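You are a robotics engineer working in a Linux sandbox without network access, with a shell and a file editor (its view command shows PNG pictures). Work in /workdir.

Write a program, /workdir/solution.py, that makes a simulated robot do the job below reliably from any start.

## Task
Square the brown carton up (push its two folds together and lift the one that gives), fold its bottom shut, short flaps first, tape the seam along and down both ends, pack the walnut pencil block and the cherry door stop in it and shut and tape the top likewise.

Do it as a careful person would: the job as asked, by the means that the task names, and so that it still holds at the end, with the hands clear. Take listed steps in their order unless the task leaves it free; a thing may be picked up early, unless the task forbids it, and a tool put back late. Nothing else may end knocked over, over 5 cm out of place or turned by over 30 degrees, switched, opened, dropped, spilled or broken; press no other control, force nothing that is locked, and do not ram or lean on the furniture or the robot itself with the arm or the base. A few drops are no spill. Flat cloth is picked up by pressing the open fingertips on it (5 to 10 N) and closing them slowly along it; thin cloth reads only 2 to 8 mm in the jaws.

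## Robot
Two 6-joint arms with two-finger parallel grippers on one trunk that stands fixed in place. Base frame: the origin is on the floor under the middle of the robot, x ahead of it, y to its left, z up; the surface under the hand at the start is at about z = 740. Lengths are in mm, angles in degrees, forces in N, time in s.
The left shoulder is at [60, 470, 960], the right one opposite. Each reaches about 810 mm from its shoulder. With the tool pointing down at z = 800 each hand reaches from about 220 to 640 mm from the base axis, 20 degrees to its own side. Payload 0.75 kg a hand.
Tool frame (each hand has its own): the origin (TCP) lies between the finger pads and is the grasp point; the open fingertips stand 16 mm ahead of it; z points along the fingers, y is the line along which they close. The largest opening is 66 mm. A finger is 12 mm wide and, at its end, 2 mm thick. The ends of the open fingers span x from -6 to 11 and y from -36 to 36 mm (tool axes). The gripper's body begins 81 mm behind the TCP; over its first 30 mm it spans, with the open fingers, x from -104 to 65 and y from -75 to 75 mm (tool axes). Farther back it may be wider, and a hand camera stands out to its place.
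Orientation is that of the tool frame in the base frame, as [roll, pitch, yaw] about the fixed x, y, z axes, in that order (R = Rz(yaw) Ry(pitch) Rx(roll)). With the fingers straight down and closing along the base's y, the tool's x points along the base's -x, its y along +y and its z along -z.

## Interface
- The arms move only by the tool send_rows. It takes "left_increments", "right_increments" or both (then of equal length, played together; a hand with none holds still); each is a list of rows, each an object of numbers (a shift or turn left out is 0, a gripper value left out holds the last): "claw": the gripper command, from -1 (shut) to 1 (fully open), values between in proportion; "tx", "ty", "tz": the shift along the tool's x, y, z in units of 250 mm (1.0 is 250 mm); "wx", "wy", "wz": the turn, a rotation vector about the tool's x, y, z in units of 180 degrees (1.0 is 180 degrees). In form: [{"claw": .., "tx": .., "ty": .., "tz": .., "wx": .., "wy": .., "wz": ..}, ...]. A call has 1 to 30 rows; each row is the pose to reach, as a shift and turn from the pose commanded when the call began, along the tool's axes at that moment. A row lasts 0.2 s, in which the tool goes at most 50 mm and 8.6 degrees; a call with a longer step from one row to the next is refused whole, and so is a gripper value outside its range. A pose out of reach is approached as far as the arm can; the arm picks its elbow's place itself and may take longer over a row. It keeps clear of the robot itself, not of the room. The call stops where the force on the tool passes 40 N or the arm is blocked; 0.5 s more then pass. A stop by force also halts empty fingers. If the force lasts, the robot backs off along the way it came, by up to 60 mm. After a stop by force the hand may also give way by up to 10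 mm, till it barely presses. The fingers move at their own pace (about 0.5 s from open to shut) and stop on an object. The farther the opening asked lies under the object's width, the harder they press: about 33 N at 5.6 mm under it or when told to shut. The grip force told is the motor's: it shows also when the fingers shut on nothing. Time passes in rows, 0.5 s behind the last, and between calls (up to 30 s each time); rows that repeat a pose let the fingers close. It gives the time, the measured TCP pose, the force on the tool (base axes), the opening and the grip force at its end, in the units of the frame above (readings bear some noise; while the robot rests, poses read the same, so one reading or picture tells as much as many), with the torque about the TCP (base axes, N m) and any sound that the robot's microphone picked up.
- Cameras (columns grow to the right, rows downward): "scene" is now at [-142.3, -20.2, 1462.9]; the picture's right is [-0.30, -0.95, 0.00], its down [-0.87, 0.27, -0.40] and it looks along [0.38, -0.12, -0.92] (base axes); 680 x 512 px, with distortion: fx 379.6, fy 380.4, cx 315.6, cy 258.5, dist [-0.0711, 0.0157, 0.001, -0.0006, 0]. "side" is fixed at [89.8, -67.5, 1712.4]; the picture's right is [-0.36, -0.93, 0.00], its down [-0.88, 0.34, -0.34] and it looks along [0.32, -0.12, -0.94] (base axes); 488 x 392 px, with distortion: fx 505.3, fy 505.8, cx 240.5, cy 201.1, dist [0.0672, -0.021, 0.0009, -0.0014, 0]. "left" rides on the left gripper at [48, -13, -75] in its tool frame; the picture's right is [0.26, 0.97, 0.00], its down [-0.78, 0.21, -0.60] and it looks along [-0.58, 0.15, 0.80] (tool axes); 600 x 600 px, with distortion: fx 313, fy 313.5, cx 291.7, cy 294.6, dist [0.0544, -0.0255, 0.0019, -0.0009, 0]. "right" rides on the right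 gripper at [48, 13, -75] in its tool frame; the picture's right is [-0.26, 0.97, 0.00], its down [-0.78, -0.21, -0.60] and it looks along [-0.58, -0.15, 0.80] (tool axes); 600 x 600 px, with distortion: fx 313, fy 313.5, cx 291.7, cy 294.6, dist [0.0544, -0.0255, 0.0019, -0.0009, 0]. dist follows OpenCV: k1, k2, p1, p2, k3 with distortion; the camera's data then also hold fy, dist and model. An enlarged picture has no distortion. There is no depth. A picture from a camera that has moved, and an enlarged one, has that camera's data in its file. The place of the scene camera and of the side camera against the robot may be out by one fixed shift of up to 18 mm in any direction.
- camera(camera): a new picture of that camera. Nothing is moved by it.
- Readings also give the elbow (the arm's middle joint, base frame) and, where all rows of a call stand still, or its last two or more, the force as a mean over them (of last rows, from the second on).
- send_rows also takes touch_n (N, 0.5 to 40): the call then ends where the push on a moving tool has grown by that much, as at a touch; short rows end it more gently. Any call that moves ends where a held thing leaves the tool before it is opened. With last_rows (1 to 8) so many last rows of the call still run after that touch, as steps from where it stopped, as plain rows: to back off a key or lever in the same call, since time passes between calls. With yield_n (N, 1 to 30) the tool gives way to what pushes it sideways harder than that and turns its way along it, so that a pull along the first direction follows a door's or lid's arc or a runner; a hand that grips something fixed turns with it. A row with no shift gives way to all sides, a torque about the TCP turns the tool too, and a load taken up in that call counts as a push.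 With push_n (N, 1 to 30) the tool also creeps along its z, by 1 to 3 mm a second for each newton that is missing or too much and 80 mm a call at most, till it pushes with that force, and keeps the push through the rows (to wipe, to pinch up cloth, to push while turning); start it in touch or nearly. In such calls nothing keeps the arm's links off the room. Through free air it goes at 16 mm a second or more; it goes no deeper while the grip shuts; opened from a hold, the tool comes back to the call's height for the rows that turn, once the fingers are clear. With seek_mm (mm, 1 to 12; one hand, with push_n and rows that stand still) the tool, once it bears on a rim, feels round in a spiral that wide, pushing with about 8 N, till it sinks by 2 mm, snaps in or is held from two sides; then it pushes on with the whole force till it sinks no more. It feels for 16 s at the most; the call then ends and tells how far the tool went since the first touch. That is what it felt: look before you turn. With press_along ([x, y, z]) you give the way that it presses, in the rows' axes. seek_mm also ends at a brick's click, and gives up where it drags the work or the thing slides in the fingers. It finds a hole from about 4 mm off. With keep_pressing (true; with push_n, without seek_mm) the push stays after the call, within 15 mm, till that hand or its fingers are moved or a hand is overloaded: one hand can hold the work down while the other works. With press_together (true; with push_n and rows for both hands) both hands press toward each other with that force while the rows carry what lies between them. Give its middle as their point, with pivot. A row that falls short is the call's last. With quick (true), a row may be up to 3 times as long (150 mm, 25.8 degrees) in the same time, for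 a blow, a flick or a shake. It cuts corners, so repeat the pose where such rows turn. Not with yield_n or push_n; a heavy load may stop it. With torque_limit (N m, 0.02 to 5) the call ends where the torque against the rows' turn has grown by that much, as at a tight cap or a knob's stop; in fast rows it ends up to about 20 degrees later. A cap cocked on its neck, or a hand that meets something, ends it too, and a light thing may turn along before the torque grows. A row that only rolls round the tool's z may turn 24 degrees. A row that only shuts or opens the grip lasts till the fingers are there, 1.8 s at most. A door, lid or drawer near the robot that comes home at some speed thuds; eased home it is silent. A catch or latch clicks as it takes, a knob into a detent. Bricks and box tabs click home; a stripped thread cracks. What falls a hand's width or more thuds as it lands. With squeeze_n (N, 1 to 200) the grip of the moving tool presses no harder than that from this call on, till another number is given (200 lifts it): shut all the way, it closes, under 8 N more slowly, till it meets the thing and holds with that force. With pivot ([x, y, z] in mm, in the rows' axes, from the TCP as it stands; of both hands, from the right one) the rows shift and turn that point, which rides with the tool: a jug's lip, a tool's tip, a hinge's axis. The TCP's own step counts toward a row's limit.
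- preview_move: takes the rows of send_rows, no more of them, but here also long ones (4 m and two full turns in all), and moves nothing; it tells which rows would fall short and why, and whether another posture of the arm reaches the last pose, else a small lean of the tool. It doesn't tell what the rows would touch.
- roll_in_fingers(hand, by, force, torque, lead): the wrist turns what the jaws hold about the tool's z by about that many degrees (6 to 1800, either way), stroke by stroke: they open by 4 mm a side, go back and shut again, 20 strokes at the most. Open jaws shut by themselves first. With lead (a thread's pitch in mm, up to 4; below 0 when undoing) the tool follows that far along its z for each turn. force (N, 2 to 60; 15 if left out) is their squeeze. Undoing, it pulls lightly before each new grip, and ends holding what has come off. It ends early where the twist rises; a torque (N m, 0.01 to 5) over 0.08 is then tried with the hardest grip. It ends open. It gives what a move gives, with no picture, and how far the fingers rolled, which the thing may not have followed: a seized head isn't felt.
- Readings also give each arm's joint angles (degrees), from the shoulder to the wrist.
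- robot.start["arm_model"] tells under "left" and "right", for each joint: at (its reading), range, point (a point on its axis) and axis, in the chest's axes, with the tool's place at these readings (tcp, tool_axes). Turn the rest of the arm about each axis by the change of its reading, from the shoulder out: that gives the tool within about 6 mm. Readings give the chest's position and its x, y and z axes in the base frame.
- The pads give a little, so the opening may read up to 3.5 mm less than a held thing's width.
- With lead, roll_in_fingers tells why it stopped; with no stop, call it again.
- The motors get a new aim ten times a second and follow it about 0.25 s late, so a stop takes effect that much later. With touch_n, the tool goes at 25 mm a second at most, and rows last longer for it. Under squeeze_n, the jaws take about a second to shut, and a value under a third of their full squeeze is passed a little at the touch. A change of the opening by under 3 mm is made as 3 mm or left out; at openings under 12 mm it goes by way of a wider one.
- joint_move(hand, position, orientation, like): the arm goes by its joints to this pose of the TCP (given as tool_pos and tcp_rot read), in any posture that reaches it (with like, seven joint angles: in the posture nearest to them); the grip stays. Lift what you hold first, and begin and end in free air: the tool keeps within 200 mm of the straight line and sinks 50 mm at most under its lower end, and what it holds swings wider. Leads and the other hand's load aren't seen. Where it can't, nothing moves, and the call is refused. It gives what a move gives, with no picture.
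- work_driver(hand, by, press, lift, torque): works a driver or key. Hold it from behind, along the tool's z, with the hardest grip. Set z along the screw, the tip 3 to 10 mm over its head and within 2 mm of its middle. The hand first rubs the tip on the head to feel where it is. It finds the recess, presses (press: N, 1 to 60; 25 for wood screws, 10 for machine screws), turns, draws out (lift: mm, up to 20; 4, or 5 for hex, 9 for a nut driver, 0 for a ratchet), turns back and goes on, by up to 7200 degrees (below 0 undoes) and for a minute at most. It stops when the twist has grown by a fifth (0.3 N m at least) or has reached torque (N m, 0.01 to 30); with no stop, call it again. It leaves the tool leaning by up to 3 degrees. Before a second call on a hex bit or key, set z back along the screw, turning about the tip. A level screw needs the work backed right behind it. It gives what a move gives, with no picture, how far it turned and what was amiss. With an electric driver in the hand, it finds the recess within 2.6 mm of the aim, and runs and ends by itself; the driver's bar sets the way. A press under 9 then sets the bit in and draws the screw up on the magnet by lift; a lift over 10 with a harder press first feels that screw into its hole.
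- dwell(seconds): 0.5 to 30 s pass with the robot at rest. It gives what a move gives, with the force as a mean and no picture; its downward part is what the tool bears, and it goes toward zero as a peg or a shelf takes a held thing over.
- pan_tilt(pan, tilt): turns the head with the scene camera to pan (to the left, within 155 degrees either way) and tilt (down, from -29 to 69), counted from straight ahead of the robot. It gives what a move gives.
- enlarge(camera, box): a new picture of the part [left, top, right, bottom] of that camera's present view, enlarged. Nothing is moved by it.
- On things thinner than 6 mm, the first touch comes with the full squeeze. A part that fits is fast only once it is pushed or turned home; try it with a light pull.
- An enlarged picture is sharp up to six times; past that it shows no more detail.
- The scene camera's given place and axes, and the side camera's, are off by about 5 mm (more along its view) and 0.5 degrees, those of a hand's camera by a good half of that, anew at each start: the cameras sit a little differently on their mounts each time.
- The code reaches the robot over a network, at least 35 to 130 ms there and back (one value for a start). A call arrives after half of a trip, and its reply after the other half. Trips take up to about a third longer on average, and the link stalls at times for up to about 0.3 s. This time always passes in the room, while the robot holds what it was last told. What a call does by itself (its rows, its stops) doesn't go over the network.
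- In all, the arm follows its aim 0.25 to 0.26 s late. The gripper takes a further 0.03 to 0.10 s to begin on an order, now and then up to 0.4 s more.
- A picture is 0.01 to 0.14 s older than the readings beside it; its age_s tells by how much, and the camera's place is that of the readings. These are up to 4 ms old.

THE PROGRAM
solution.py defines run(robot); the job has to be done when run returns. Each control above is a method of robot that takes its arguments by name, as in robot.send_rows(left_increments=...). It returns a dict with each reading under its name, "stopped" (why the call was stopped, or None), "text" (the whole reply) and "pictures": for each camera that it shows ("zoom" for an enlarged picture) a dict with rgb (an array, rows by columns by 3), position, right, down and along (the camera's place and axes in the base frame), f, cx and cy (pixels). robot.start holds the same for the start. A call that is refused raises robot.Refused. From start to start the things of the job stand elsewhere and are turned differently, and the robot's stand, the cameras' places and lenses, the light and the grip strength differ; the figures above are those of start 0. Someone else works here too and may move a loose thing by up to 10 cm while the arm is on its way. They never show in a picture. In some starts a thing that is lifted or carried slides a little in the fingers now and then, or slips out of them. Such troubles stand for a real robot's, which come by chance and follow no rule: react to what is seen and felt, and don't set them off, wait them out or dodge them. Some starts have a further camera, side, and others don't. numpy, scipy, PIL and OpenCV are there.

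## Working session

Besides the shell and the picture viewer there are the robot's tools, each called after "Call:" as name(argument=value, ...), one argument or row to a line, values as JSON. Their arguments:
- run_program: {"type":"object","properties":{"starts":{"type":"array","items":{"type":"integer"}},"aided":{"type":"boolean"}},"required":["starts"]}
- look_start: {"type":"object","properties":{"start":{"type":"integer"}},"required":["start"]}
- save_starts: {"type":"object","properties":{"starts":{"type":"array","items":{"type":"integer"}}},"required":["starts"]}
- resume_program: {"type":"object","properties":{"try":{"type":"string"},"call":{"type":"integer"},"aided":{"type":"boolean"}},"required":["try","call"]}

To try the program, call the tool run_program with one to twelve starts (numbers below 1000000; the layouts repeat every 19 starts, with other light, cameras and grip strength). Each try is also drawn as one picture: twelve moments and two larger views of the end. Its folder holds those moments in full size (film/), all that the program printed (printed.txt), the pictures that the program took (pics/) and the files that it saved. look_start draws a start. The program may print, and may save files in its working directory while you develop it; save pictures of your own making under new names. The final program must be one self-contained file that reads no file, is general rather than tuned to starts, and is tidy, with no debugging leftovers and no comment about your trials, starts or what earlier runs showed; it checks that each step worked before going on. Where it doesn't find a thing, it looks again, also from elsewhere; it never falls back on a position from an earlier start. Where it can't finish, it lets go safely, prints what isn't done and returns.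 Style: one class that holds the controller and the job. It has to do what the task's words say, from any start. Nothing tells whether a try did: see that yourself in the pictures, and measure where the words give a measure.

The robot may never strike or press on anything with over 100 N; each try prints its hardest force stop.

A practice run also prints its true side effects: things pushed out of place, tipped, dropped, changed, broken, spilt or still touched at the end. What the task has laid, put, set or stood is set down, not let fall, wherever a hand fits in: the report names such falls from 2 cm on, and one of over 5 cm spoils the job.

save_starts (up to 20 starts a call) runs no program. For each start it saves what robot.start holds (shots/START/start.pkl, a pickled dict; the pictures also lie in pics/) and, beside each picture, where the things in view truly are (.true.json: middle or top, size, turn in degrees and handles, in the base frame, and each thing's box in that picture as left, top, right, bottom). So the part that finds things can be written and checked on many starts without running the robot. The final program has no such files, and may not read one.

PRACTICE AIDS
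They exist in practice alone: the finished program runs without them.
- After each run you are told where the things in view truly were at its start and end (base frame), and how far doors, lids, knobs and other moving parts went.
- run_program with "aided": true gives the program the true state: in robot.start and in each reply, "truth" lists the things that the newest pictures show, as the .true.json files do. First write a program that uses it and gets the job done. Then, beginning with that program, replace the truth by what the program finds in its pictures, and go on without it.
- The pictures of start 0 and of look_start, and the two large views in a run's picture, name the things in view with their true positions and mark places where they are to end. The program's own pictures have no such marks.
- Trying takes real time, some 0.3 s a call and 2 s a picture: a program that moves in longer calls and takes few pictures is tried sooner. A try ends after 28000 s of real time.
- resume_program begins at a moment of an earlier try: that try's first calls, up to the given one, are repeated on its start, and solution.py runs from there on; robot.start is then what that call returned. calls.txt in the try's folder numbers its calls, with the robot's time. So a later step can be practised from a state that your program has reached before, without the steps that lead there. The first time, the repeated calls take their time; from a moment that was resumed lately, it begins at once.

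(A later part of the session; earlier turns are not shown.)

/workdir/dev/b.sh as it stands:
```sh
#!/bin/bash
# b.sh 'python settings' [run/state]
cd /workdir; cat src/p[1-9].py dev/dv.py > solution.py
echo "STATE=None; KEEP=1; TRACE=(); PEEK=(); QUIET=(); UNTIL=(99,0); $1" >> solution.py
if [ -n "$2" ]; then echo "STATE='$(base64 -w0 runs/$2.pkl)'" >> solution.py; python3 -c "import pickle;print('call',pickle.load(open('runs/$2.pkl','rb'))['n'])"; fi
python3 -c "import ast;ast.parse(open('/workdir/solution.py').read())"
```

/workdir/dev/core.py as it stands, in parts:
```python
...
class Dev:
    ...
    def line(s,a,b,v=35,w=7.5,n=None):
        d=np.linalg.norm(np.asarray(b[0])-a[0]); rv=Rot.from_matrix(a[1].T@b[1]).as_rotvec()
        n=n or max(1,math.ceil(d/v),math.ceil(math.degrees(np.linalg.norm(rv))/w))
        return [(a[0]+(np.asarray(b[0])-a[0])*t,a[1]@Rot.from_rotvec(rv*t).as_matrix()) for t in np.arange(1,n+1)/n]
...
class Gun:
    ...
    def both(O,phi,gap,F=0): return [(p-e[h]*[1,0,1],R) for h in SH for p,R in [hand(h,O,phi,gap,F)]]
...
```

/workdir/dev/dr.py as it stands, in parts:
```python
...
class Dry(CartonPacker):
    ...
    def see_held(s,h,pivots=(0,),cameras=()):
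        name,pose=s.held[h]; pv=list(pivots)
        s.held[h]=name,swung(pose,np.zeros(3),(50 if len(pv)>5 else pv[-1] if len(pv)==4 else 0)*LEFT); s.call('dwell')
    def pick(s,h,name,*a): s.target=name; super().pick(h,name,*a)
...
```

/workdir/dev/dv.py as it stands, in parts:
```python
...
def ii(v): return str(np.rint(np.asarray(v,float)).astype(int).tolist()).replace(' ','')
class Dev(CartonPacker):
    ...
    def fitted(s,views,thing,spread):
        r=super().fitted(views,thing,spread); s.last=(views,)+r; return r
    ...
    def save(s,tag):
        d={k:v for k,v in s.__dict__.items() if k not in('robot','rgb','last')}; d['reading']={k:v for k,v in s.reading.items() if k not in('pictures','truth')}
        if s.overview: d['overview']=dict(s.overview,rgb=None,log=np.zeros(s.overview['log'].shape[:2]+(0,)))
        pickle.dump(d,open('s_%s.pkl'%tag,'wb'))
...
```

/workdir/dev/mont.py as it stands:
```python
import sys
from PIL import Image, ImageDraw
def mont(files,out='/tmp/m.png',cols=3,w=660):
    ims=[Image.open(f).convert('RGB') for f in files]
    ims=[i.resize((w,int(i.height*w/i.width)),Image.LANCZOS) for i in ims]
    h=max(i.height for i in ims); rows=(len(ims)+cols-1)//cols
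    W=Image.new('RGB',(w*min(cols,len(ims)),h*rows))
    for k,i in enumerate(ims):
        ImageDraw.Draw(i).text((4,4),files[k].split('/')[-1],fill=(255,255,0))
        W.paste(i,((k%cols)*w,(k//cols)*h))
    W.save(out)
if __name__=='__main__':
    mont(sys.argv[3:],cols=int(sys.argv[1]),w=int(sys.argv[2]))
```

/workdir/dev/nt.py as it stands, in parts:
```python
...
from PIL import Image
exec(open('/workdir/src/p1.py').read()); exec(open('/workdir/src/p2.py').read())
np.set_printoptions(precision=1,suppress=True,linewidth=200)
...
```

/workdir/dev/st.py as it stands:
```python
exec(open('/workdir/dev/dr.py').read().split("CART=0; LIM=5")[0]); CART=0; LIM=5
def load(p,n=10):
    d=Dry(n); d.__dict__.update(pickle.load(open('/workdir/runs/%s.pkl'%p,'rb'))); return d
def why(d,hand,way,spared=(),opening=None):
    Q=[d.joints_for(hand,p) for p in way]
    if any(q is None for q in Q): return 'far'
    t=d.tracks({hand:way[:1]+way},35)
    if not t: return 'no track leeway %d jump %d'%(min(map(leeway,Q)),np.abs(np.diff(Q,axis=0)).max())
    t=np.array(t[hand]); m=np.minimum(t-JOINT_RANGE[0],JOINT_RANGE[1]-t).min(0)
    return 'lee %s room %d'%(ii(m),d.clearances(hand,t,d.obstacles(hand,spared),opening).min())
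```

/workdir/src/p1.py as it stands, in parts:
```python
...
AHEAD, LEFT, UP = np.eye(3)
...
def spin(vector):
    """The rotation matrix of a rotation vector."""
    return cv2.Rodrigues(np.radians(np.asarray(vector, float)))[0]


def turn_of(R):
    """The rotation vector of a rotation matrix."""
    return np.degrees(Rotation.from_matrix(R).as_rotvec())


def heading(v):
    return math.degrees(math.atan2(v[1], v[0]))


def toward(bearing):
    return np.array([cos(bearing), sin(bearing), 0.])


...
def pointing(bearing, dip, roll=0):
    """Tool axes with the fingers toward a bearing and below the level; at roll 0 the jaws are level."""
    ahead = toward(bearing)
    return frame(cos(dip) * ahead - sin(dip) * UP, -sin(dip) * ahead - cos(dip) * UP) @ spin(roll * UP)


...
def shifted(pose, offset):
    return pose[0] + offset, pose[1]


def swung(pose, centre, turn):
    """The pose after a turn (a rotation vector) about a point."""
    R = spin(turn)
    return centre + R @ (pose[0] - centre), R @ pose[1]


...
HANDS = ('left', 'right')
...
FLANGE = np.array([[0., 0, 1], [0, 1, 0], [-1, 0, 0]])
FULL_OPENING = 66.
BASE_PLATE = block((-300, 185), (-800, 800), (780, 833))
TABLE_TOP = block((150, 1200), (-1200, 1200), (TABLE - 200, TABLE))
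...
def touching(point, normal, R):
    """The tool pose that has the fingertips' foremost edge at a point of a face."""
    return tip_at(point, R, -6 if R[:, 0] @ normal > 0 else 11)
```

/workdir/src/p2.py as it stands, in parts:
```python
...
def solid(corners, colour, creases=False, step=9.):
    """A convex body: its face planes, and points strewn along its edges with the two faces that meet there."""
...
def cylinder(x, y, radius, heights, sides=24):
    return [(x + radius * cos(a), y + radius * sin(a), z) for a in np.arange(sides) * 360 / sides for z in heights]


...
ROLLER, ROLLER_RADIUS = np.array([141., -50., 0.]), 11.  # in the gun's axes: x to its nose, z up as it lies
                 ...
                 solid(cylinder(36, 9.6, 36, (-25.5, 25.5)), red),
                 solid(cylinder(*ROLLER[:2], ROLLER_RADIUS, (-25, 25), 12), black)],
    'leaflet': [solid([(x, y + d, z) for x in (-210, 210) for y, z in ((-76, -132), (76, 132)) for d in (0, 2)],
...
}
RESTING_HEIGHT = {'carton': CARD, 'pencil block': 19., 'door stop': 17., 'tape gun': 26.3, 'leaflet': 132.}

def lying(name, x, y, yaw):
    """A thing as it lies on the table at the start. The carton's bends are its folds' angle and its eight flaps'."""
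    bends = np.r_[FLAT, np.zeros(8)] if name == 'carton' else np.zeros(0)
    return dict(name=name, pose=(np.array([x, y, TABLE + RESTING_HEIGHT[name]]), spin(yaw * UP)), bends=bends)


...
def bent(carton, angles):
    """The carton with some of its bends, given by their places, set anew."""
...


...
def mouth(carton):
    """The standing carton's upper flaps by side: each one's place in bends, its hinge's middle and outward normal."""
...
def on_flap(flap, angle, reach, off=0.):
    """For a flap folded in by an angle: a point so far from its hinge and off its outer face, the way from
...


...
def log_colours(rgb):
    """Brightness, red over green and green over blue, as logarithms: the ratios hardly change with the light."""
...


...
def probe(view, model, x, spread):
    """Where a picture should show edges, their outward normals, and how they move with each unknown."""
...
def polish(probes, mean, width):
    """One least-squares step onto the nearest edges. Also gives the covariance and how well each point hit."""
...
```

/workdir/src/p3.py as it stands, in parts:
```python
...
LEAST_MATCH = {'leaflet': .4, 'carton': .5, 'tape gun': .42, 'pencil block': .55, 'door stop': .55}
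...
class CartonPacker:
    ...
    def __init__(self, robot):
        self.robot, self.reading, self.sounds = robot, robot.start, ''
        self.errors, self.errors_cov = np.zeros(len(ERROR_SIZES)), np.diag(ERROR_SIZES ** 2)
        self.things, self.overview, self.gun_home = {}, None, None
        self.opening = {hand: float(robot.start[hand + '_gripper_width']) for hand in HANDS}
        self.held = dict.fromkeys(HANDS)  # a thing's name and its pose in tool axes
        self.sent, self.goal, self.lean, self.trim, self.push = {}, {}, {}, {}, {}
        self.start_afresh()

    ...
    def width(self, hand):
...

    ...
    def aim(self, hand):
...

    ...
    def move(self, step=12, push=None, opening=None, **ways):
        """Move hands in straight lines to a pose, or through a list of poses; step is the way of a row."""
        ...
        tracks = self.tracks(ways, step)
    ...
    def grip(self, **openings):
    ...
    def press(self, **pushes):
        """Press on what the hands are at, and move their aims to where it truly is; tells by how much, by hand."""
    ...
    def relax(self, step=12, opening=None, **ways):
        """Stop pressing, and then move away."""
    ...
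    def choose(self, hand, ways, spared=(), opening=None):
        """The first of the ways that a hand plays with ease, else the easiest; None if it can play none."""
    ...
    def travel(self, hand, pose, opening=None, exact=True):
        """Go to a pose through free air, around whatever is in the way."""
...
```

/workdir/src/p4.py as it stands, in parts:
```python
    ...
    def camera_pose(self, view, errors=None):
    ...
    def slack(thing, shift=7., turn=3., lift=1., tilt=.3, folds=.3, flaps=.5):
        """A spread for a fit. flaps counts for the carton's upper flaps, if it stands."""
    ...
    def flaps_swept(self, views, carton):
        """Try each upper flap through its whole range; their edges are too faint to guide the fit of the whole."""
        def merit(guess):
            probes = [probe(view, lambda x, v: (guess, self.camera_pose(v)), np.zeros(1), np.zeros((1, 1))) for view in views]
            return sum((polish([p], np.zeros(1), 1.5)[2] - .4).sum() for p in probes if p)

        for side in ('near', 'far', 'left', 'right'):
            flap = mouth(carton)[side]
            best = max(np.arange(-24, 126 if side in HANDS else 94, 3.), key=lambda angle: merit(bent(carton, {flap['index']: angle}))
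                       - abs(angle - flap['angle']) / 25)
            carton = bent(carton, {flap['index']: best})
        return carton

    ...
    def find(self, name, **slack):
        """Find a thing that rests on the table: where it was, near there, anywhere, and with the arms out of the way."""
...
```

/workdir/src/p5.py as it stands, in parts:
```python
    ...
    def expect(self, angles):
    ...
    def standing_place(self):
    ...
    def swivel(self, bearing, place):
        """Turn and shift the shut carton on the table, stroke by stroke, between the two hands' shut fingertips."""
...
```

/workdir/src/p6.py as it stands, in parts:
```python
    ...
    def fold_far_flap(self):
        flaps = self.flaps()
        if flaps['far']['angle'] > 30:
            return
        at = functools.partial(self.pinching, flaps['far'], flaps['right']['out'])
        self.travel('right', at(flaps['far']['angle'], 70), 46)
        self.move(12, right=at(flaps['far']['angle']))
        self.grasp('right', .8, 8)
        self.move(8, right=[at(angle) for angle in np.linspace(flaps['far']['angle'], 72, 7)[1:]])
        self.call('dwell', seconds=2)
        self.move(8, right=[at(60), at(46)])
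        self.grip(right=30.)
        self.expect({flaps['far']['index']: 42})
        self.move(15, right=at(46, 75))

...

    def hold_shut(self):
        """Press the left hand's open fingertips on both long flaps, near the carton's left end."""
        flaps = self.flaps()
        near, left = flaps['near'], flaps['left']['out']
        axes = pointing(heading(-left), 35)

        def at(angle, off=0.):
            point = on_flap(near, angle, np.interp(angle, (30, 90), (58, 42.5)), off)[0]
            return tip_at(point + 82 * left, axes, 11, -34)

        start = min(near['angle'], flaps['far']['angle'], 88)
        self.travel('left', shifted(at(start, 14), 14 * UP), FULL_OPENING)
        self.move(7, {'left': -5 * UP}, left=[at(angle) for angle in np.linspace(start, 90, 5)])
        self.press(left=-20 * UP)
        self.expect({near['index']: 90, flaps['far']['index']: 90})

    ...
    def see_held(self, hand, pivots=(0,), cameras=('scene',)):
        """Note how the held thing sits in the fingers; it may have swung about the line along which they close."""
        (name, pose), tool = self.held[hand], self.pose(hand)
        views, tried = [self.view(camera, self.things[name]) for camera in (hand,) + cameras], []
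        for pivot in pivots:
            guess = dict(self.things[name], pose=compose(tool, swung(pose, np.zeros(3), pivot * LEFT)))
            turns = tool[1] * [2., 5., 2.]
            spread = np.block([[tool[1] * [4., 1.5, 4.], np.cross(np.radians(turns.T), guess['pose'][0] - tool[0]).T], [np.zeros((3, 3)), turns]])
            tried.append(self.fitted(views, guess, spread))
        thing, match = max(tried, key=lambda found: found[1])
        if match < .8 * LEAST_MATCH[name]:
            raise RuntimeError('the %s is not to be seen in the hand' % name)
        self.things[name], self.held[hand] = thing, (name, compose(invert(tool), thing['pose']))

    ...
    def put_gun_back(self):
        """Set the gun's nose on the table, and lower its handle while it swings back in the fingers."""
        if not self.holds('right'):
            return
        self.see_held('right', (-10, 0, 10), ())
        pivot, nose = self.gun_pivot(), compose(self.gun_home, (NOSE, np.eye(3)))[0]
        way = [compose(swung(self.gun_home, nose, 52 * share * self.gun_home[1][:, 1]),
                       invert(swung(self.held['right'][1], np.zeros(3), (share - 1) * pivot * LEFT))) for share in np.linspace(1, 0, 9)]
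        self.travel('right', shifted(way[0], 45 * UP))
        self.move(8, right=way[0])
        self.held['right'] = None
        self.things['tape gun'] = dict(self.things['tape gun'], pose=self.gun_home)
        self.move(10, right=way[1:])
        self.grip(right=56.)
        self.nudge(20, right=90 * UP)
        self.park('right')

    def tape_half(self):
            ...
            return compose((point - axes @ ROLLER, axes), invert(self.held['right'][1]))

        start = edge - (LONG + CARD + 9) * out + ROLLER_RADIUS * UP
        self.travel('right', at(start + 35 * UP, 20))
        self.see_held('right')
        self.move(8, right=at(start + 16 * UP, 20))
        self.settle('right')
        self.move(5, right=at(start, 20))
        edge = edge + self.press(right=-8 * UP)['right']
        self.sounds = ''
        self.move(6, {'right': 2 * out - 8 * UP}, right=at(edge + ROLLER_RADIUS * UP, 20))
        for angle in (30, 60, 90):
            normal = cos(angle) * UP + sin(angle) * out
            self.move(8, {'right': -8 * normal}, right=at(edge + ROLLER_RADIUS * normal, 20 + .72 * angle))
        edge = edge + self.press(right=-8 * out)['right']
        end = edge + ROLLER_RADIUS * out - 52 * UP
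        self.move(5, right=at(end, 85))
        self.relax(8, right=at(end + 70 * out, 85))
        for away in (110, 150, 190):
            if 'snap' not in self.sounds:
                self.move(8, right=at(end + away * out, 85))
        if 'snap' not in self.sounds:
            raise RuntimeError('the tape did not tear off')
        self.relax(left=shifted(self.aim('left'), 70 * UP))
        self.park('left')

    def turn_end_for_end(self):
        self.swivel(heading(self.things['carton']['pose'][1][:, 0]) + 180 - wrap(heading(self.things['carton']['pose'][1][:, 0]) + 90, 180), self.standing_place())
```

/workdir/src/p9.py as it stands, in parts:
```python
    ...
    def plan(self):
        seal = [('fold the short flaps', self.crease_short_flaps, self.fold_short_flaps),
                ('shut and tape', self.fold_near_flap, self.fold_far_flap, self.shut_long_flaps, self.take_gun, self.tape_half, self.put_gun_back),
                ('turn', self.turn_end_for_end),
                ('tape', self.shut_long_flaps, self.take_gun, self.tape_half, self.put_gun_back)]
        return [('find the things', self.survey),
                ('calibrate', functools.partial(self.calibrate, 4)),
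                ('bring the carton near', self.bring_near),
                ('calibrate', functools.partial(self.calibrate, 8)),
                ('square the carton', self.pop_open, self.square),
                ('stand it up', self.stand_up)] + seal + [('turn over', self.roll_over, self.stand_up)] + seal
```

View /tmp/m.png

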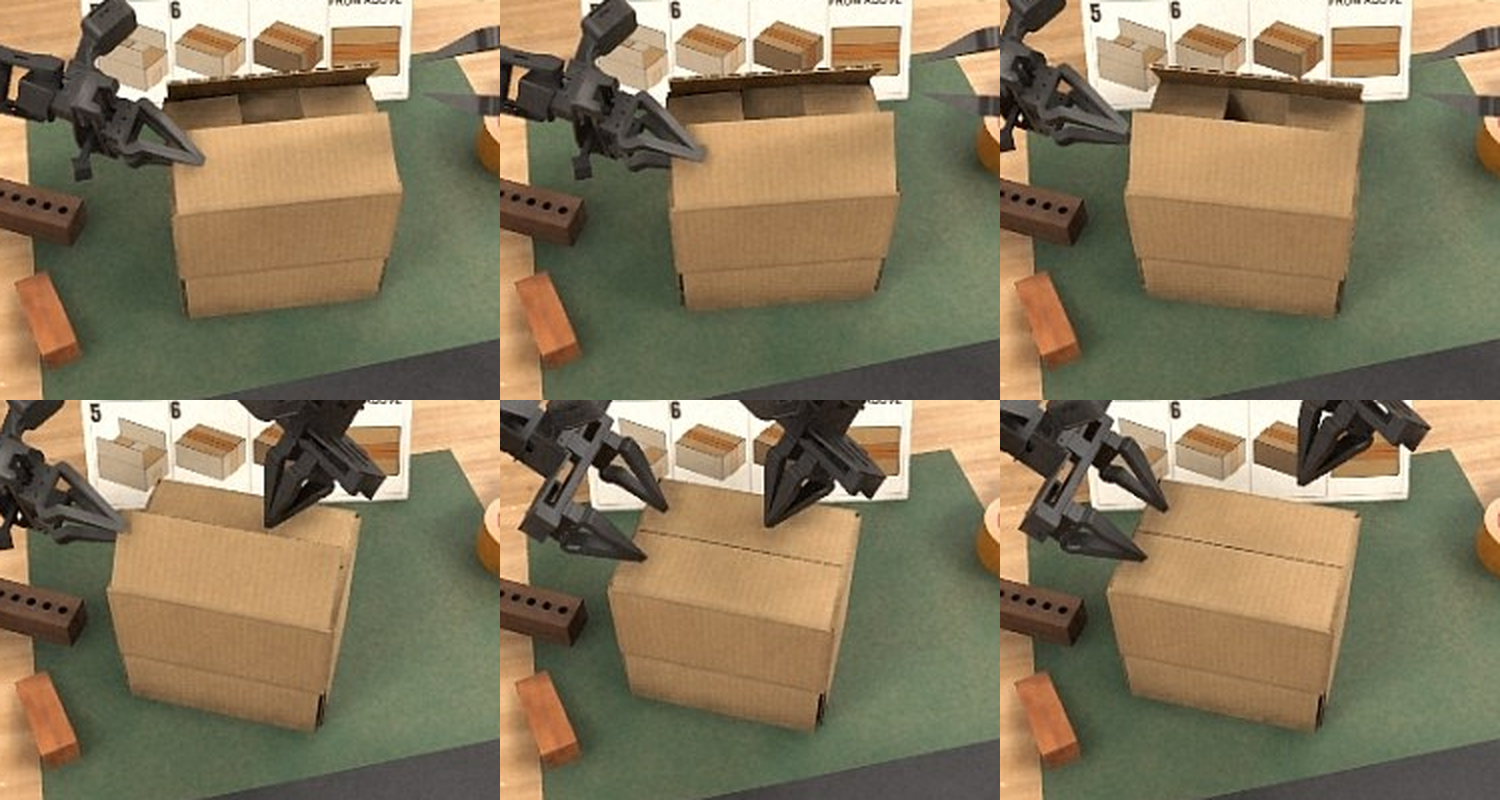

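```bash
cd /workdir; python3 - <<'E'
import re
p=open('src/p6.py').read()
a=p.index("        self.move(8, right=[at(60), at(46)])"); b=p.index("    def hold_shut")
p=p[:a]+'''        self.release_flap('right', 'far')

    def release_flap(self, hand, side):
        """Let a pinched long flap come back to where it rests, and only then let go; else it drags on a finger."""
        flaps = mouth(self.things['carton'])
        at = functools.partial(self.pinching, flaps[side], flaps[hand]['out'])
        self.move(8, **{hand: [at(58), at(44)]})
        self.grip(**{hand: 30.})
        self.expect({flaps[side]['index']: 38})
        self.move(15, **{hand: at(44, 75)})

    def shut_long_flaps(self):
        """Press the far flap down with the right hand, and let the left take over both."""
        flaps = self.flaps()
        far, left = flaps['far'], flaps['left']['out']
        if min(far['angle'], flaps['near']['angle']) < 25:
            raise RuntimeError('the long flaps spring open')
        if far['angle'] < 72:
            def at(angle, axes, off=0.):
                point, _, normal = on_flap(far, angle, np.interp(angle, (45, 90), (60, 48)), off)
                return touching(point - 15 * left, normal, axes)

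            way = self.choose('right', ([at(far['angle'], axes, 20)] + [at(angle, axes) for angle in np.linspace(far['angle'], 90, 5)]
                                        for bearing in (110, 90, 70) for dip in (55, 65) for axes in [pointing(bearing, dip)]), ('carton',), 0)
            if not way:
                raise RuntimeError('the far flap is out of reach')
            self.travel('right', way[0], 0)
            self.move(7, {'right': -8 * UP}, right=way[1:])
            self.press(right=-12 * UP)
            self.expect({far['index']: 90})
        if not self.opening['left'] and self.width('left') > .8:
            self.release_flap('left', 'near')
        self.hold_shut()
        if self.push['right'].any():
            self.relax(right=shifted(self.aim('right'), 60 * UP - 30 * left))

'''+p[b:]
p=p.replace("start = min(near['angle'], flaps['far']['angle'], 88)","start = min(near['angle'] - 8 * (near['angle'] < 72), flaps['far']['angle'], 88)")
a=p.index("    def turn_end_for_end")
p=p[:a]+'''    def face_untaped_end(self):
        """Turn the carton so that an end that still needs tape is on the right."""
        carton = self.find('carton', shift=12., turn=8.)
        end = next(flap for flap in map(mouth(carton).get, ('right', 'left')) if flap['index'] not in self.taped)
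        self.swivel(heading(carton['pose'][1][:, 0]) - 90 - heading(end['out']), self.standing_place())
'''
p=p.replace("""            raise RuntimeError('the tape did not tear off')
""","""            raise RuntimeError('the tape did not tear off')
        self.taped.add(flaps['right']['index'])
""")
p=p.replace("if match < .8 * LEAST_MATCH[name]:","if match < .6 * LEAST_MATCH[name]:")
open('src/p6.py','w').write(p)
p=open('src/p3.py').read()
p=p.replace("self.things, self.overview, self.gun_home = {}, None, None","self.things, self.overview, self.gun_home, self.taped = {}, None, None, set()")
open('src/p3.py','w').write(p)
p=open('src/p4.py').read()
p=p.replace('''            best = max(np.arange(-24, 126 if side in HANDS else 94, 3.), key=lambda angle: merit(bent(carton, {flap['index']: angle}))
                       - abs(angle - flap['angle']) / 25)
''','''            angles = np.arange(-24, 126 if side in HANDS else 94, 3.)
            if side == 'near':  # from the head it looks the same on both sides of 50 degrees
                angles = angles[(angles > 50) == (flap['angle'] > 50)]
            best = max(angles, key=lambda angle: merit(bent(carton, {flap['index']: angle})) - abs(angle - flap['angle']) / 25)
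''')
open('src/p4.py','w').write(p)
p=open('src/p9.py').read()
p=p.replace("self.turn_end_for_end","self.face_untaped_end")
open('src/p9.py','w').write(p)
E
dev/b.sh "TRACE=('shut_long_flaps','tape_half','put_gun_back','face_untaped_end'); PEEK=('tape_half','put_gun_back','swivel','release_flap'); QUIET=(); UNTIL=(9,0)" 068_start10/s_7_2
```

```text
call 334
```

Call:
resume_program(
  try="068_start10",
  call=334,
  aided=true,
)

```text
start 10: the program ran to its end; ended at 749 s after 73 calls; force stops 0; side effects: order back bottom is still touched; order front bottom is still touched; order gun is still touched; picture: runs/069_start10/film.png
truly, at the start (base frame, mm): brown carton middle [396.0, -148.0, 742.0], turned -96.0 degrees; walnut pencil block middle [483.0, 112.0, 759.0], turned 60.0 degrees; brown carton inside top [351.0, -143.0, 818.0], turned -96.0 degrees; cherry door stop middle [347.0, 109.0, 757.0], turned 14.0 degrees; brown carton back wall middle [381.0, -297.0, 751.0], turned to 178.0 degrees (shut 90.0, open 0.0); brown carton left wall middle [399.0, -118.0, 748.0], turned to 2.0 degrees (shut 90.0, open 0.0); brown carton left bottom flap middle [314.0, -109.0, 748.0], turned to 0.0 degrees (shut 90.0, open 0.0); brown carton back bottom flap middle [293.0, -288.0, 751.0], turned to 0.0 degrees (shut 90.0, open 0.0); brown carton front bottom flap middle [307.0, -139.0, 742.0], turned to 0.0 degrees (shut 90.0, open 0.0); brown carton back top flap middle [469.0, -306.0, 751.0], turned to 0.0 degrees (shut 90.0, open 0.0); brown carton left top flap middle [483.0, -126.0, 748.0], turned to 0.0 degrees (shut 90.0, open 0.0); brown carton front top flap middle [484.0, -156.0, 742.0], turned to 0.0 degrees (shut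 90.0, open 0.0); carton leaflet middle [714.0, -190.0, 873.0], turned -99.0 degrees; red tape gun middle [428.0, -499.0, 769.0], turned -1.0 degrees; blue buffing cloth middle [601.0, 355.0, 758.0], its own corners [[492.0, 326.0, 741.0], [600.0, 352.0, 741.0], [721.0, 422.0, 741.0], [624.0, 291.0, 741.0]], 26% lying open
truly, at the end (base frame, mm): brown carton middle [313.0, -142.0, 866.0], turned -94.0 degrees; walnut pencil block middle [483.0, 112.0, 759.0], turned 60.0 degrees; brown carton inside top [389.0, -148.0, 911.0], turned -94.0 degrees; cherry door stop middle [347.0, 109.0, 757.0], turned 14.0 degrees; brown carton left bottom flap middle [394.0, -81.0, 913.0], turned to 90.1 degrees (shut 90.0, open 0.0); brown carton left wall middle [397.0, -43.0, 866.0], turned to 88.8 degrees (shut 90.0, open 0.0); brown carton front bottom flap middle [351.0, -145.0, 917.0], turned to 90.3 degrees (shut 90.0, open 0.0); brown carton back bottom flap middle [428.0, -154.0, 917.0], turned to 90.3 degrees (shut 90.0, open 0.0); red tape gun middle [366.0, -345.0, 995.0], turned 86.0 degrees; brown carton back wall middle [466.0, -156.0, 866.0], turned to 91.2 degrees (shut 90.0, open 0.0); brown carton left top flap middle [397.0, -43.0, 781.0], turned to 0.0 degrees (shut 90.0, open 0.0); brown carton right bottom flap middle [385.0, -218.0, 913.0], turned to 90.2 degrees (shut 90.0, open 0.0); brown carton front top flap middle [313.0, -142.0, 778.0], turned to 1.2 degrees (shut 90.0, open 0.0); brown carton back top flap middle [462.0, -156.0, 778.0], turned to 5.6 degrees (shut 90.0, open 0.0); brown carton right wall middle [381.0, -256.0, 866.0], turned to 88.8 degrees (shut 90.0, open 0.0); brown carton right top flap middle [381.0, -256.0, 781.0], turned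 to -0.0 degrees (shut 90.0, open 0.0)
truly, parts that move: brown carton back wall turns from 90 (shut) to 0 (open) degrees: 178 at the start, 90.4 to 178 on the way, 91.2 at the end; brown carton left wall turns from 90 (shut) to 0 (open) degrees: 2 at the start, 2 to 89.6 on the way, 88.8 at the end; brown carton left bottom flap turns from 90 (shut) to 0 (open) degrees: 0 at the start, 0 to 98.2 on the way, 90.1 at the end; brown carton back bottom flap turns from 90 (shut) to 0 (open) degrees: 0 at the start, -1.4 to 90.3 on the way, 90.3 at the end; brown carton front bottom flap turns from 90 (shut) to 0 (open) degrees: 0 at the start, -2 to 90.3 on the way, 90.3 at the end; brown carton back top flap turns from 90 (shut) to 0 (open) degrees: 0 at the start, -0.1 to 7 on the way, 5.6 at the end; brown carton left top flap turns from 90 (shut) to 0 (open) degrees: 0 at the start, 0 to 0 on the way, 0 at the end; brown carton front top flap turns from 90 (shut) to 0 (open) degrees: 0 at the start, 0 to 2 on the way, 1.2 at the end
3,-3] F[1,-2,22] w65 
    353 hold_shut:13 L[402,-69,926] o[-2,3,0] F[1,0,24] w65 
    354 shut_long_flaps:23 R[418,-161,923] o[-1,-2,-2] F[-3,-3,2] w0 
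    355 shut_long_flaps:23 R[417,-190,985] o[0,-1,-1] F[1,0,-3] w0 
== 7_3 take_gun call 355 t 683 cpu 5
  356 see tape gun 0.62 at [441,-499,766] yaw 0
  361 see tape gun 0.61 at [441,-499,766] yaw 0 err [13,0,-3] 0 tilt 0/0
  366 held 0.38 at [399,-503,966] yaw -2 err [11,1,12] 2 tilt 79/80 in tool [-25,18,83] [0,-101,0] pivot 78
  368 held 0.36 at [410,-502,969] yaw -1 err [9,1,12] 1 tilt 71/72 in tool [-22,19,85] [0,-99,0] pivot 81
  370 held 0.39 at [405,-501,965] yaw -3 err [9,1,11] 0 tilt 76/77 in tool [-3,18,90] [1,-85,0] pivot 94
== 7_4 tape_half call 370 t 706 cpu 7
  371 see carton 0.83 at [398,-149,867] yaw -93 bends [88,90,87,90,90,2,1,0,0] true [89,90,90,90,90,0,6,0,0] err [6,1,1] [8,1,0]
  377 held 0.35 at [394,-141,1113] yaw 90 err [7,-3,13] 0 tilt 91/92 in tool [1,17,90] [1,-83,0] pivot 96
    379 tape_half:15 R[399,-141,945] o[1,-2,-2] F[5,2,0] w21 [89,90,90,90,90,1,6,0,0]
    383 heard: rip
    384 tape_half:17 R[402,-133,944] o[4,6,14] F[3,2,7] w21 [89,90,90,90,90,0,6,0,0]
    386 tape_half:18 R[402,-137,945] o[4,3,14] F[1,0,11] w21 [89,90,90,90,90,0,6,0,0]
    388 tape_half:18 R[399,-140,943] o[0,0,-2] F[-3,0,-2] w21 [89,90,90,90,90,1,6,0,0]
    389 heard: rip, rip, rip, rip
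    390 tape_half:20 R[386,-263,943] o[-1,-7,-1] F[3,2,5] w21 [89,90,90,90,90,1,6,0,0]
    392 tape_half:23 R[383,-259,941] o[-3,3,-2] F[2,-1,0] w21 [89,90,90,90,90,1,6,0,0]
    394 tape_half:23 R[382,-259,938] o[-4,7,-1] F[0,0,-3] w21 [89,90,90,90,90,1,6,0,0]
    396 tape_half:23 R[386,-259,934] o[0,9,1] F[0,0,-3] w21 [89,90,90,90,90,1,6,0,0]
    398 tape_half:24 R[385,-259,934] o[0,9,1] F[0,0,-3] w21 [89,90,90,90,90,1,6,0,0]
    400 tape_half:24 R[387,-250,936] o[0,9,2] F[3,-2,-6] w21 [89,90,90,90,90,1,6,0,0]
    402 tape_half:24 R[387,-242,935] o[-1,9,1] F[3,-2,-7] w21 [89,90,90,90,90,1,6,0,0]
    403 heard: snap
    404 tape_half:24 R[387,-233,935] o[-1,9,2] F[3,-2,-7] w21 [89,90,90,90,90,1,6,0,0]
    406 tape_half:24 R[388,-225,935] o[-1,8,1] F[2,-1,-6] w21 [89,90,90,90,90,1,6,0,0]
         ~~~~^^
  File "solution.py", line 1550, in tape_half
    edge = edge + self.press(right=-8 * out)['right']
                  ~~~~~~~~~~^^^^^^^^^^^^^^^^
  File "solution.py", line 751, in press
    raise RuntimeError('a hand found nothing to press on')
RuntimeError: a hand found nothing to press on

[89,90,90,90,90,1,6,0,0]
```

```bash
cd /workdir; head -24 runs/069_start10/printed.txt | cut -c1-170; python3 dev/mont.py 3 600 runs/069_start10/v0377r.jpg runs/069_start10/v0377s.jpg runs/069_start10/v0361s.jpg
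```

```text
== 7_2 shut_long_flaps call 334 t 645 cpu 1
  335 see carton 0.71 at [395,-150,867] yaw -94 bends [90,33,38,87,87,3,1,0,-1] true [90,60,37,88,88,1,0,0,0] err [10,0,-2] [9,0,-1]
    339 shut_long_flaps:16 R[416,-161,924] o[-3,-2,-1] F[-3,-2,14] w0 
    340 shut_long_flaps:17 R[417,-161,924] o[-3,-2,-1] F[-3,-1,16] w0 
    342 release_flap:4 L[362,-73,951] o[5,2,0] F[7,-4,0] w2 [89,43,90,90,90,1,6,0,0]
    344 release_flap:5 L[356,-75,951] o[-1,-1,0] F[3,-3,-2] w29 [89,38,90,90,90,1,6,0,0]
    346 release_flap:7 L[389,-11,977] o[1,0,1] F[4,-3,-2] w29 [89,38,90,90,90,1,6,0,0]
  347 see carton 0.76 at [397,-149,866] yaw -93 bends [88,42,70,84,87,2,1,0,0] true [89,38,90,90,90,1,6,0,0] err [7,1,1] [8,1,0]
    351 hold_shut:12 L[402,-73,931] o[-2,-1,3] F[0,-1,8] w65 
    352 hold_shut:13 L[402,-69,926] o[-2,3,-3] F[1,-2,22] w65 
    353 hold_shut:13 L[402,-69,926] o[-2,3,0] F[1,0,24] w65 
    354 shut_long_flaps:23 R[418,-161,923] o[-1,-2,-2] F[-3,-3,2] w0 
    355 shut_long_flaps:23 R[417,-190,985] o[0,-1,-1] F[1,0,-3] w0 
== 7_3 take_gun call 355 t 683 cpu 5
  356 see tape gun 0.62 at [441,-499,766] yaw 0
  361 see tape gun 0.61 at [441,-499,766] yaw 0 err [13,0,-3] 0 tilt 0/0
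  366 held 0.38 at [399,-503,966] yaw -2 err [11,1,12] 2 tilt 79/80 in tool [-25,18,83] [0,-101,0] pivot 78
  368 held 0.36 at [410,-502,969] yaw -1 err [9,1,12] 1 tilt 71/72 in tool [-22,19,85] [0,-99,0] pivot 81
  370 held 0.39 at [405,-501,965] yaw -3 err [9,1,11] 0 tilt 76/77 in tool [-3,18,90] [1,-85,0] pivot 94
== 7_4 tape_half call 370 t 706 cpu 7
  371 see carton 0.83 at [398,-149,867] yaw -93 bends [88,90,87,90,90,2,1,0,0] true [89,90,90,90,90,0,6,0,0] err [6,1,1] [8,1,0]
  377 held 0.35 at [394,-141,1113] yaw 90 err [7,-3,13] 0 tilt 91/92 in tool [1,17,90] [1,-83,0] pivot 96
    379 tape_half:15 R[399,-141,945] o[1,-2,-2] F[5,2,0] w21 [89,90,90,90,90,1,6,0,0]
    383 heard: rip
```

View /tmp/m.png

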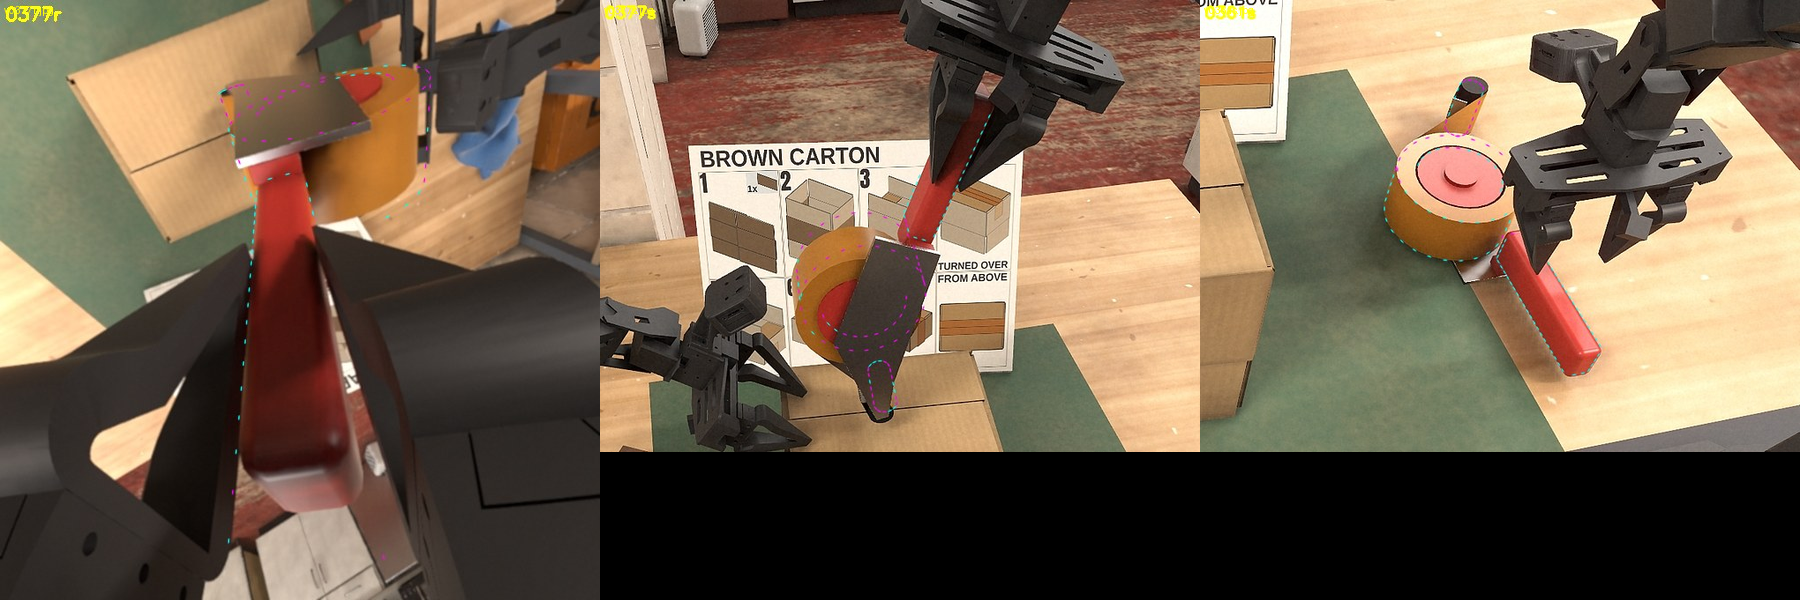

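```bash
cd /workdir; ls runs/069_start10/pics | tr '\n' ' ' | cut -c1-600; python3 - <<'E'
import json,glob
f=sorted(glob.glob('/workdir/shots/0/pics/*scene*true.json'))[0]
for o in json.load(open(f)) if isinstance(json.load(open(f)),list) else json.load(open(f))['things']:
    if 'gun' in o['name']: print(o)
E
python3 dev/mont.py 3 600 runs/069_start10/p0384.jpg runs/069_start10/p0390.jpg runs/069_start10/p0396.jpg
```

```text
387_scene.json 387_scene.png 388_zoom.json 388_zoom.png 395_scene.json 395_scene.png 397_scene.json 397_scene.png 399_scene.json 399_scene.png 400_zoom.json 400_zoom.png 409_zoom.json 409_zoom.png 414_zoom.json 414_zoom.png 419_right.json 419_right.png 422_right.json 422_right.png 424_right.json 424_right.png 425_zoom.json 425_zoom.png 430_right.json 430_right.png 431_zoom.json 431_zoom.png 433_scene.json 433_scene.png 438_scene.json 438_scene.png 440_scene.json 440_scene.png 442_scene.json 442_scene.png 444_scene.json 444_scene.png 446_scene.json 446_scene.png 448_scene.json 448_scene.png 450
{'name': 'red tape gun', 'centre': [365.0, -630.0, 769.0], 'size': [307.0, 125.0, 58.0], 'yaw': 0.0, 'tilt': 0, 'foot_top_z': [740.0, 798.0], 'handles': [[271.0, -647.0, 769.0]], 'box': [456, 65, 537, 171]}
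```

```bash
cd /workdir; python3 - <<'E'
from PIL import Image
d='runs/069_start10/pics/'
W=Image.new('RGB',(1800,680))
W.paste(Image.open(d+'431_zoom.png').crop((180,80,430,500)).resize((405,680),Image.LANCZOS),(0,0))
W.paste(Image.open(d+'425_zoom.png').resize((680,512)),(410,0))
W.paste(Image.open(d+'409_zoom.png').resize((680,512)),(1100,0))
W.save('/tmp/m.png')
E
```

```text
(no output)
```

View /tmp/m.png

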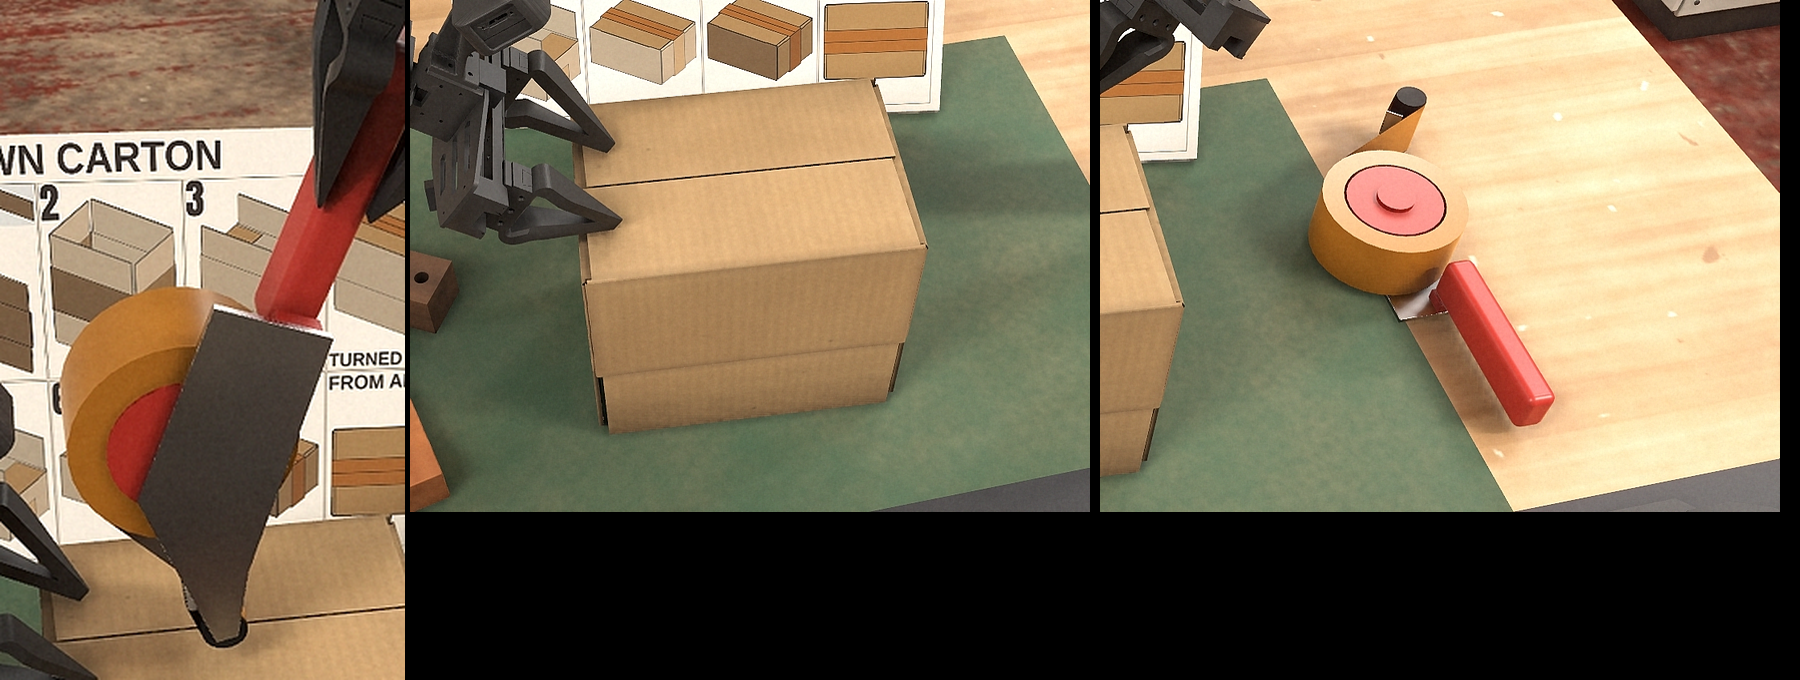

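```bash
cd /workdir; cat > dev/g1.py <<'E'
exec(open('/workdir/dev/st.py').read())
import json
from PIL import Image
d=load('069_start10/s_7_4')
def getview(n,cam='scene'):
    j=json.load(open('runs/069_start10/pics/%s.json'%n)); rgb=np.array(Image.open('runs/069_start10/pics/%s.png'%n).convert('RGB'))
    U,_,V=np.linalg.svd(np.column_stack([j['right'],j['down'],j['along']]))
    return dict(camera=cam,log=log_colours(rgb),rgb=rgb,lens=(j['f'],j.get('fy',j['f']),j['cx'],j['cy'],*j.get('dist',[0]*4)[:4]),pose=(np.array(j['position']),U@V),screens=[])
v=getview('431_zoom'); cam=d.camera_pose(v); out=toward(-93)
R=spin(20*np.cross(UP,out))@np.column_stack([-UP,-out,np.cross(UP,out)])
g=dict(name='tape gun',pose=(np.array([394,-137,1101.]),spin(-2*np.cross(R[:,0],R[:,2])*0)@R),bends=np.zeros(0))
def back(px,g,z):
    fx,fy,cx,cy=v['lens'][:4]; r=cam[1]@[(px[0]-cx)/fx,(px[1]-cy)/fy,1]; p,R=g['pose']; o=R.T@(cam[0]-p); r=R.T@r
    return (o+r*(z-o[2])/r[2])[:2]
P=np.array([(215,308),(333,338),(278,487),(247,570),(240,630),(232,643),(217,640),(178,570),(140,497)])/1.62+[180,80]
def show(g,name):
    im=v['rgb'].copy(); p=probe(v,lambda x,_:(g,cam),np.zeros(1),np.ones((1,1)))
    im=cv2.resize(im,None,fx=2,fy=2,interpolation=cv2.INTER_CUBIC)
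    for uv,t,h in zip(p['pixels'],p['along'],polish([p],np.zeros(1),1.5)[2]):
        a,b=[tuple((((uv+k*t)*2+.5)*16).astype(int).tolist()) for k in(-2,2)]; cv2.line(im,a,b,(0,255,255) if h>.3 else (255,0,255),1,cv2.LINE_AA,4)
    Image.fromarray(im[100:1000,380:1020]).save(name)
if __name__=='__main__':
    show(g,'/tmp/a.png'); print([ii(back(p,g,-28)) for p in P])
    g2,m=d.fitted([v],g,np.array([2,4,4,1,2,3.])); show(g2,'/tmp/b.png'); print(m,g2['pose'][0],turn_of(g2['pose'][1]@R.T),[ii(back(p,g2,-28)) for p in P])
E
python3 dev/g1.py; python3 dev/mont.py 2 560 /tmp/a.png /tmp/b.png
```

```text
['[-38,23]', '[-37,-32]', '[46,-41]', '[99,-47]', '[141,-60]', '[151,-59]', '[150,-50]', '[106,-12]', '[66,22]']
0.48729663778207544 [ 394.3 -136.3 1099.8] [ 0.1  1.2 -2.3] ['[-38,21]', '[-39,-33]', '[43,-42]', '[96,-47]', '[137,-59]', '[147,-59]', '[147,-50]', '[104,-13]', '[65,20]']
```

View /tmp/m.png

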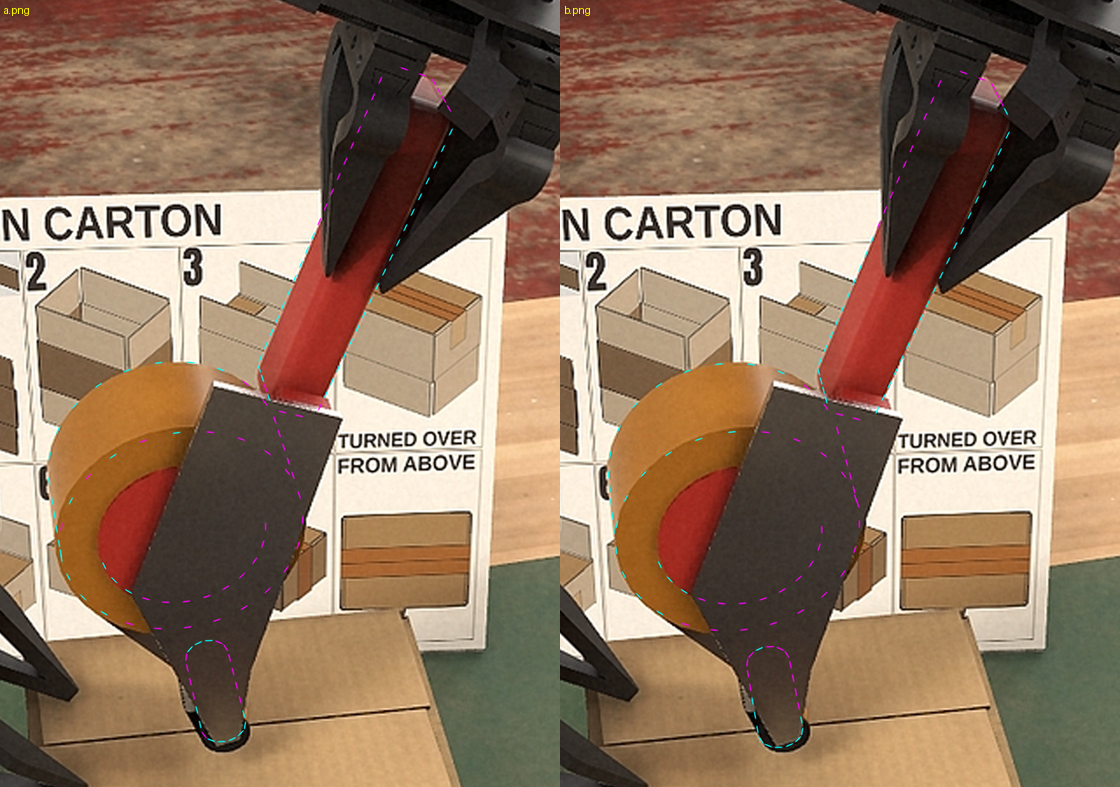

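```bash
cd /workdir; python3 - <<'E'
p=open('src/p2.py').read()
p=p.replace("""                 solid(cylinder(*ROLLER[:2], ROLLER_RADIUS, (-25, 25), 12), black)],""","""                 solid(cylinder(*ROLLER[:2], ROLLER_RADIUS, (-25, 25), 12), black),
                 solid([(x, y, z) for x, y in ((-38, 21), (-38, -33), (140, -55), (147, -50), (65, 20)) for z in (-27.5, -25.5)], black)],""")
p=p.replace("'tape gun': 26.3","'tape gun': 27.5")
open('src/p2.py','w').write(p)
p=open('src/p1.py').read()
p=p.replace("FULL_OPENING = 66.","FULL_OPENING = 66.\nPADS = np.array([2.5, 0., 10.])  # what is held swings about this point")
open('src/p1.py','w').write(p)
p=open('src/p6.py').read()
p=p.replace("swung(pose, np.zeros(3), pivot * LEFT)","swung(pose, PADS, pivot * LEFT)").replace("swung(self.held['right'][1], np.zeros(3), (share","swung(self.held['right'][1], PADS, (share")
p=p.replace("""        edge = edge + self.press(right=-8 * UP)['right']
""","""        longer = self.press(right=-8 * UP)['right'] @ self.aim('right')[1]
        self.held['right'] = 'tape gun', shifted(self.held['right'][1], -longer)
""")
open('src/p6.py','w').write(p)
E
sed -i 's/swung(pose,np.zeros(3),(50/swung(pose,PADS,(50/' dev/dr.py
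cat > dev/g2.py <<'E'
exec(open('/workdir/dev/st.py').read())
from PIL import Image
def mkview(p):
    U,_,V=np.linalg.svd(np.column_stack([p['right'],p['down'],p['along']]))
    return dict(camera='scene',log=log_colours(p['rgb']),lens=(p['f'],p.get('fy',p['f']),p['cx'],p['cy'],*p.get('dist',[0]*4)[:4]),pose=(np.array(p['position']),U@V),screens=[])
exec(open('/workdir/dev/g1.py').read().split("if __name__")[0].split("from PIL import Image")[1].replace('json.load','__import__("json").load'))
g2,m=d.fitted([v],dict(g,pose=shifted(g['pose'],[0,-4,9])),np.array([2,4,6,1,2,3.])); print(m,g2['pose'][0],turn_of(g2['pose'][1]@R.T))
for n in('409_zoom','414_zoom'):
    v=getview(n); t=lying('tape gun',438,-499,0); g2,m=d.fitted([v],t,d.slack(t)); print(m,g2['pose'][0],heading(g2['pose'][1][:,0]))
E
python3 dev/g2.py
dev/b.sh "TRACE=('tape_half','put_gun_back','face_untaped_end'); PEEK=('tape_half','put_gun_back','swivel'); QUIET=(); UNTIL=(9,0)" 069_start10/s_7_3
```

```text
0.7217189784899717 [ 393.8 -135.9 1099.7] [ 0.3  1.5 -2.6]
0.6112624741630017 [ 439.6 -497.5  767.7] -0.1556401698271222
0.5651156571282779 [ 439.6 -497.5  767.7] -0.15941206849297018
call 355
```

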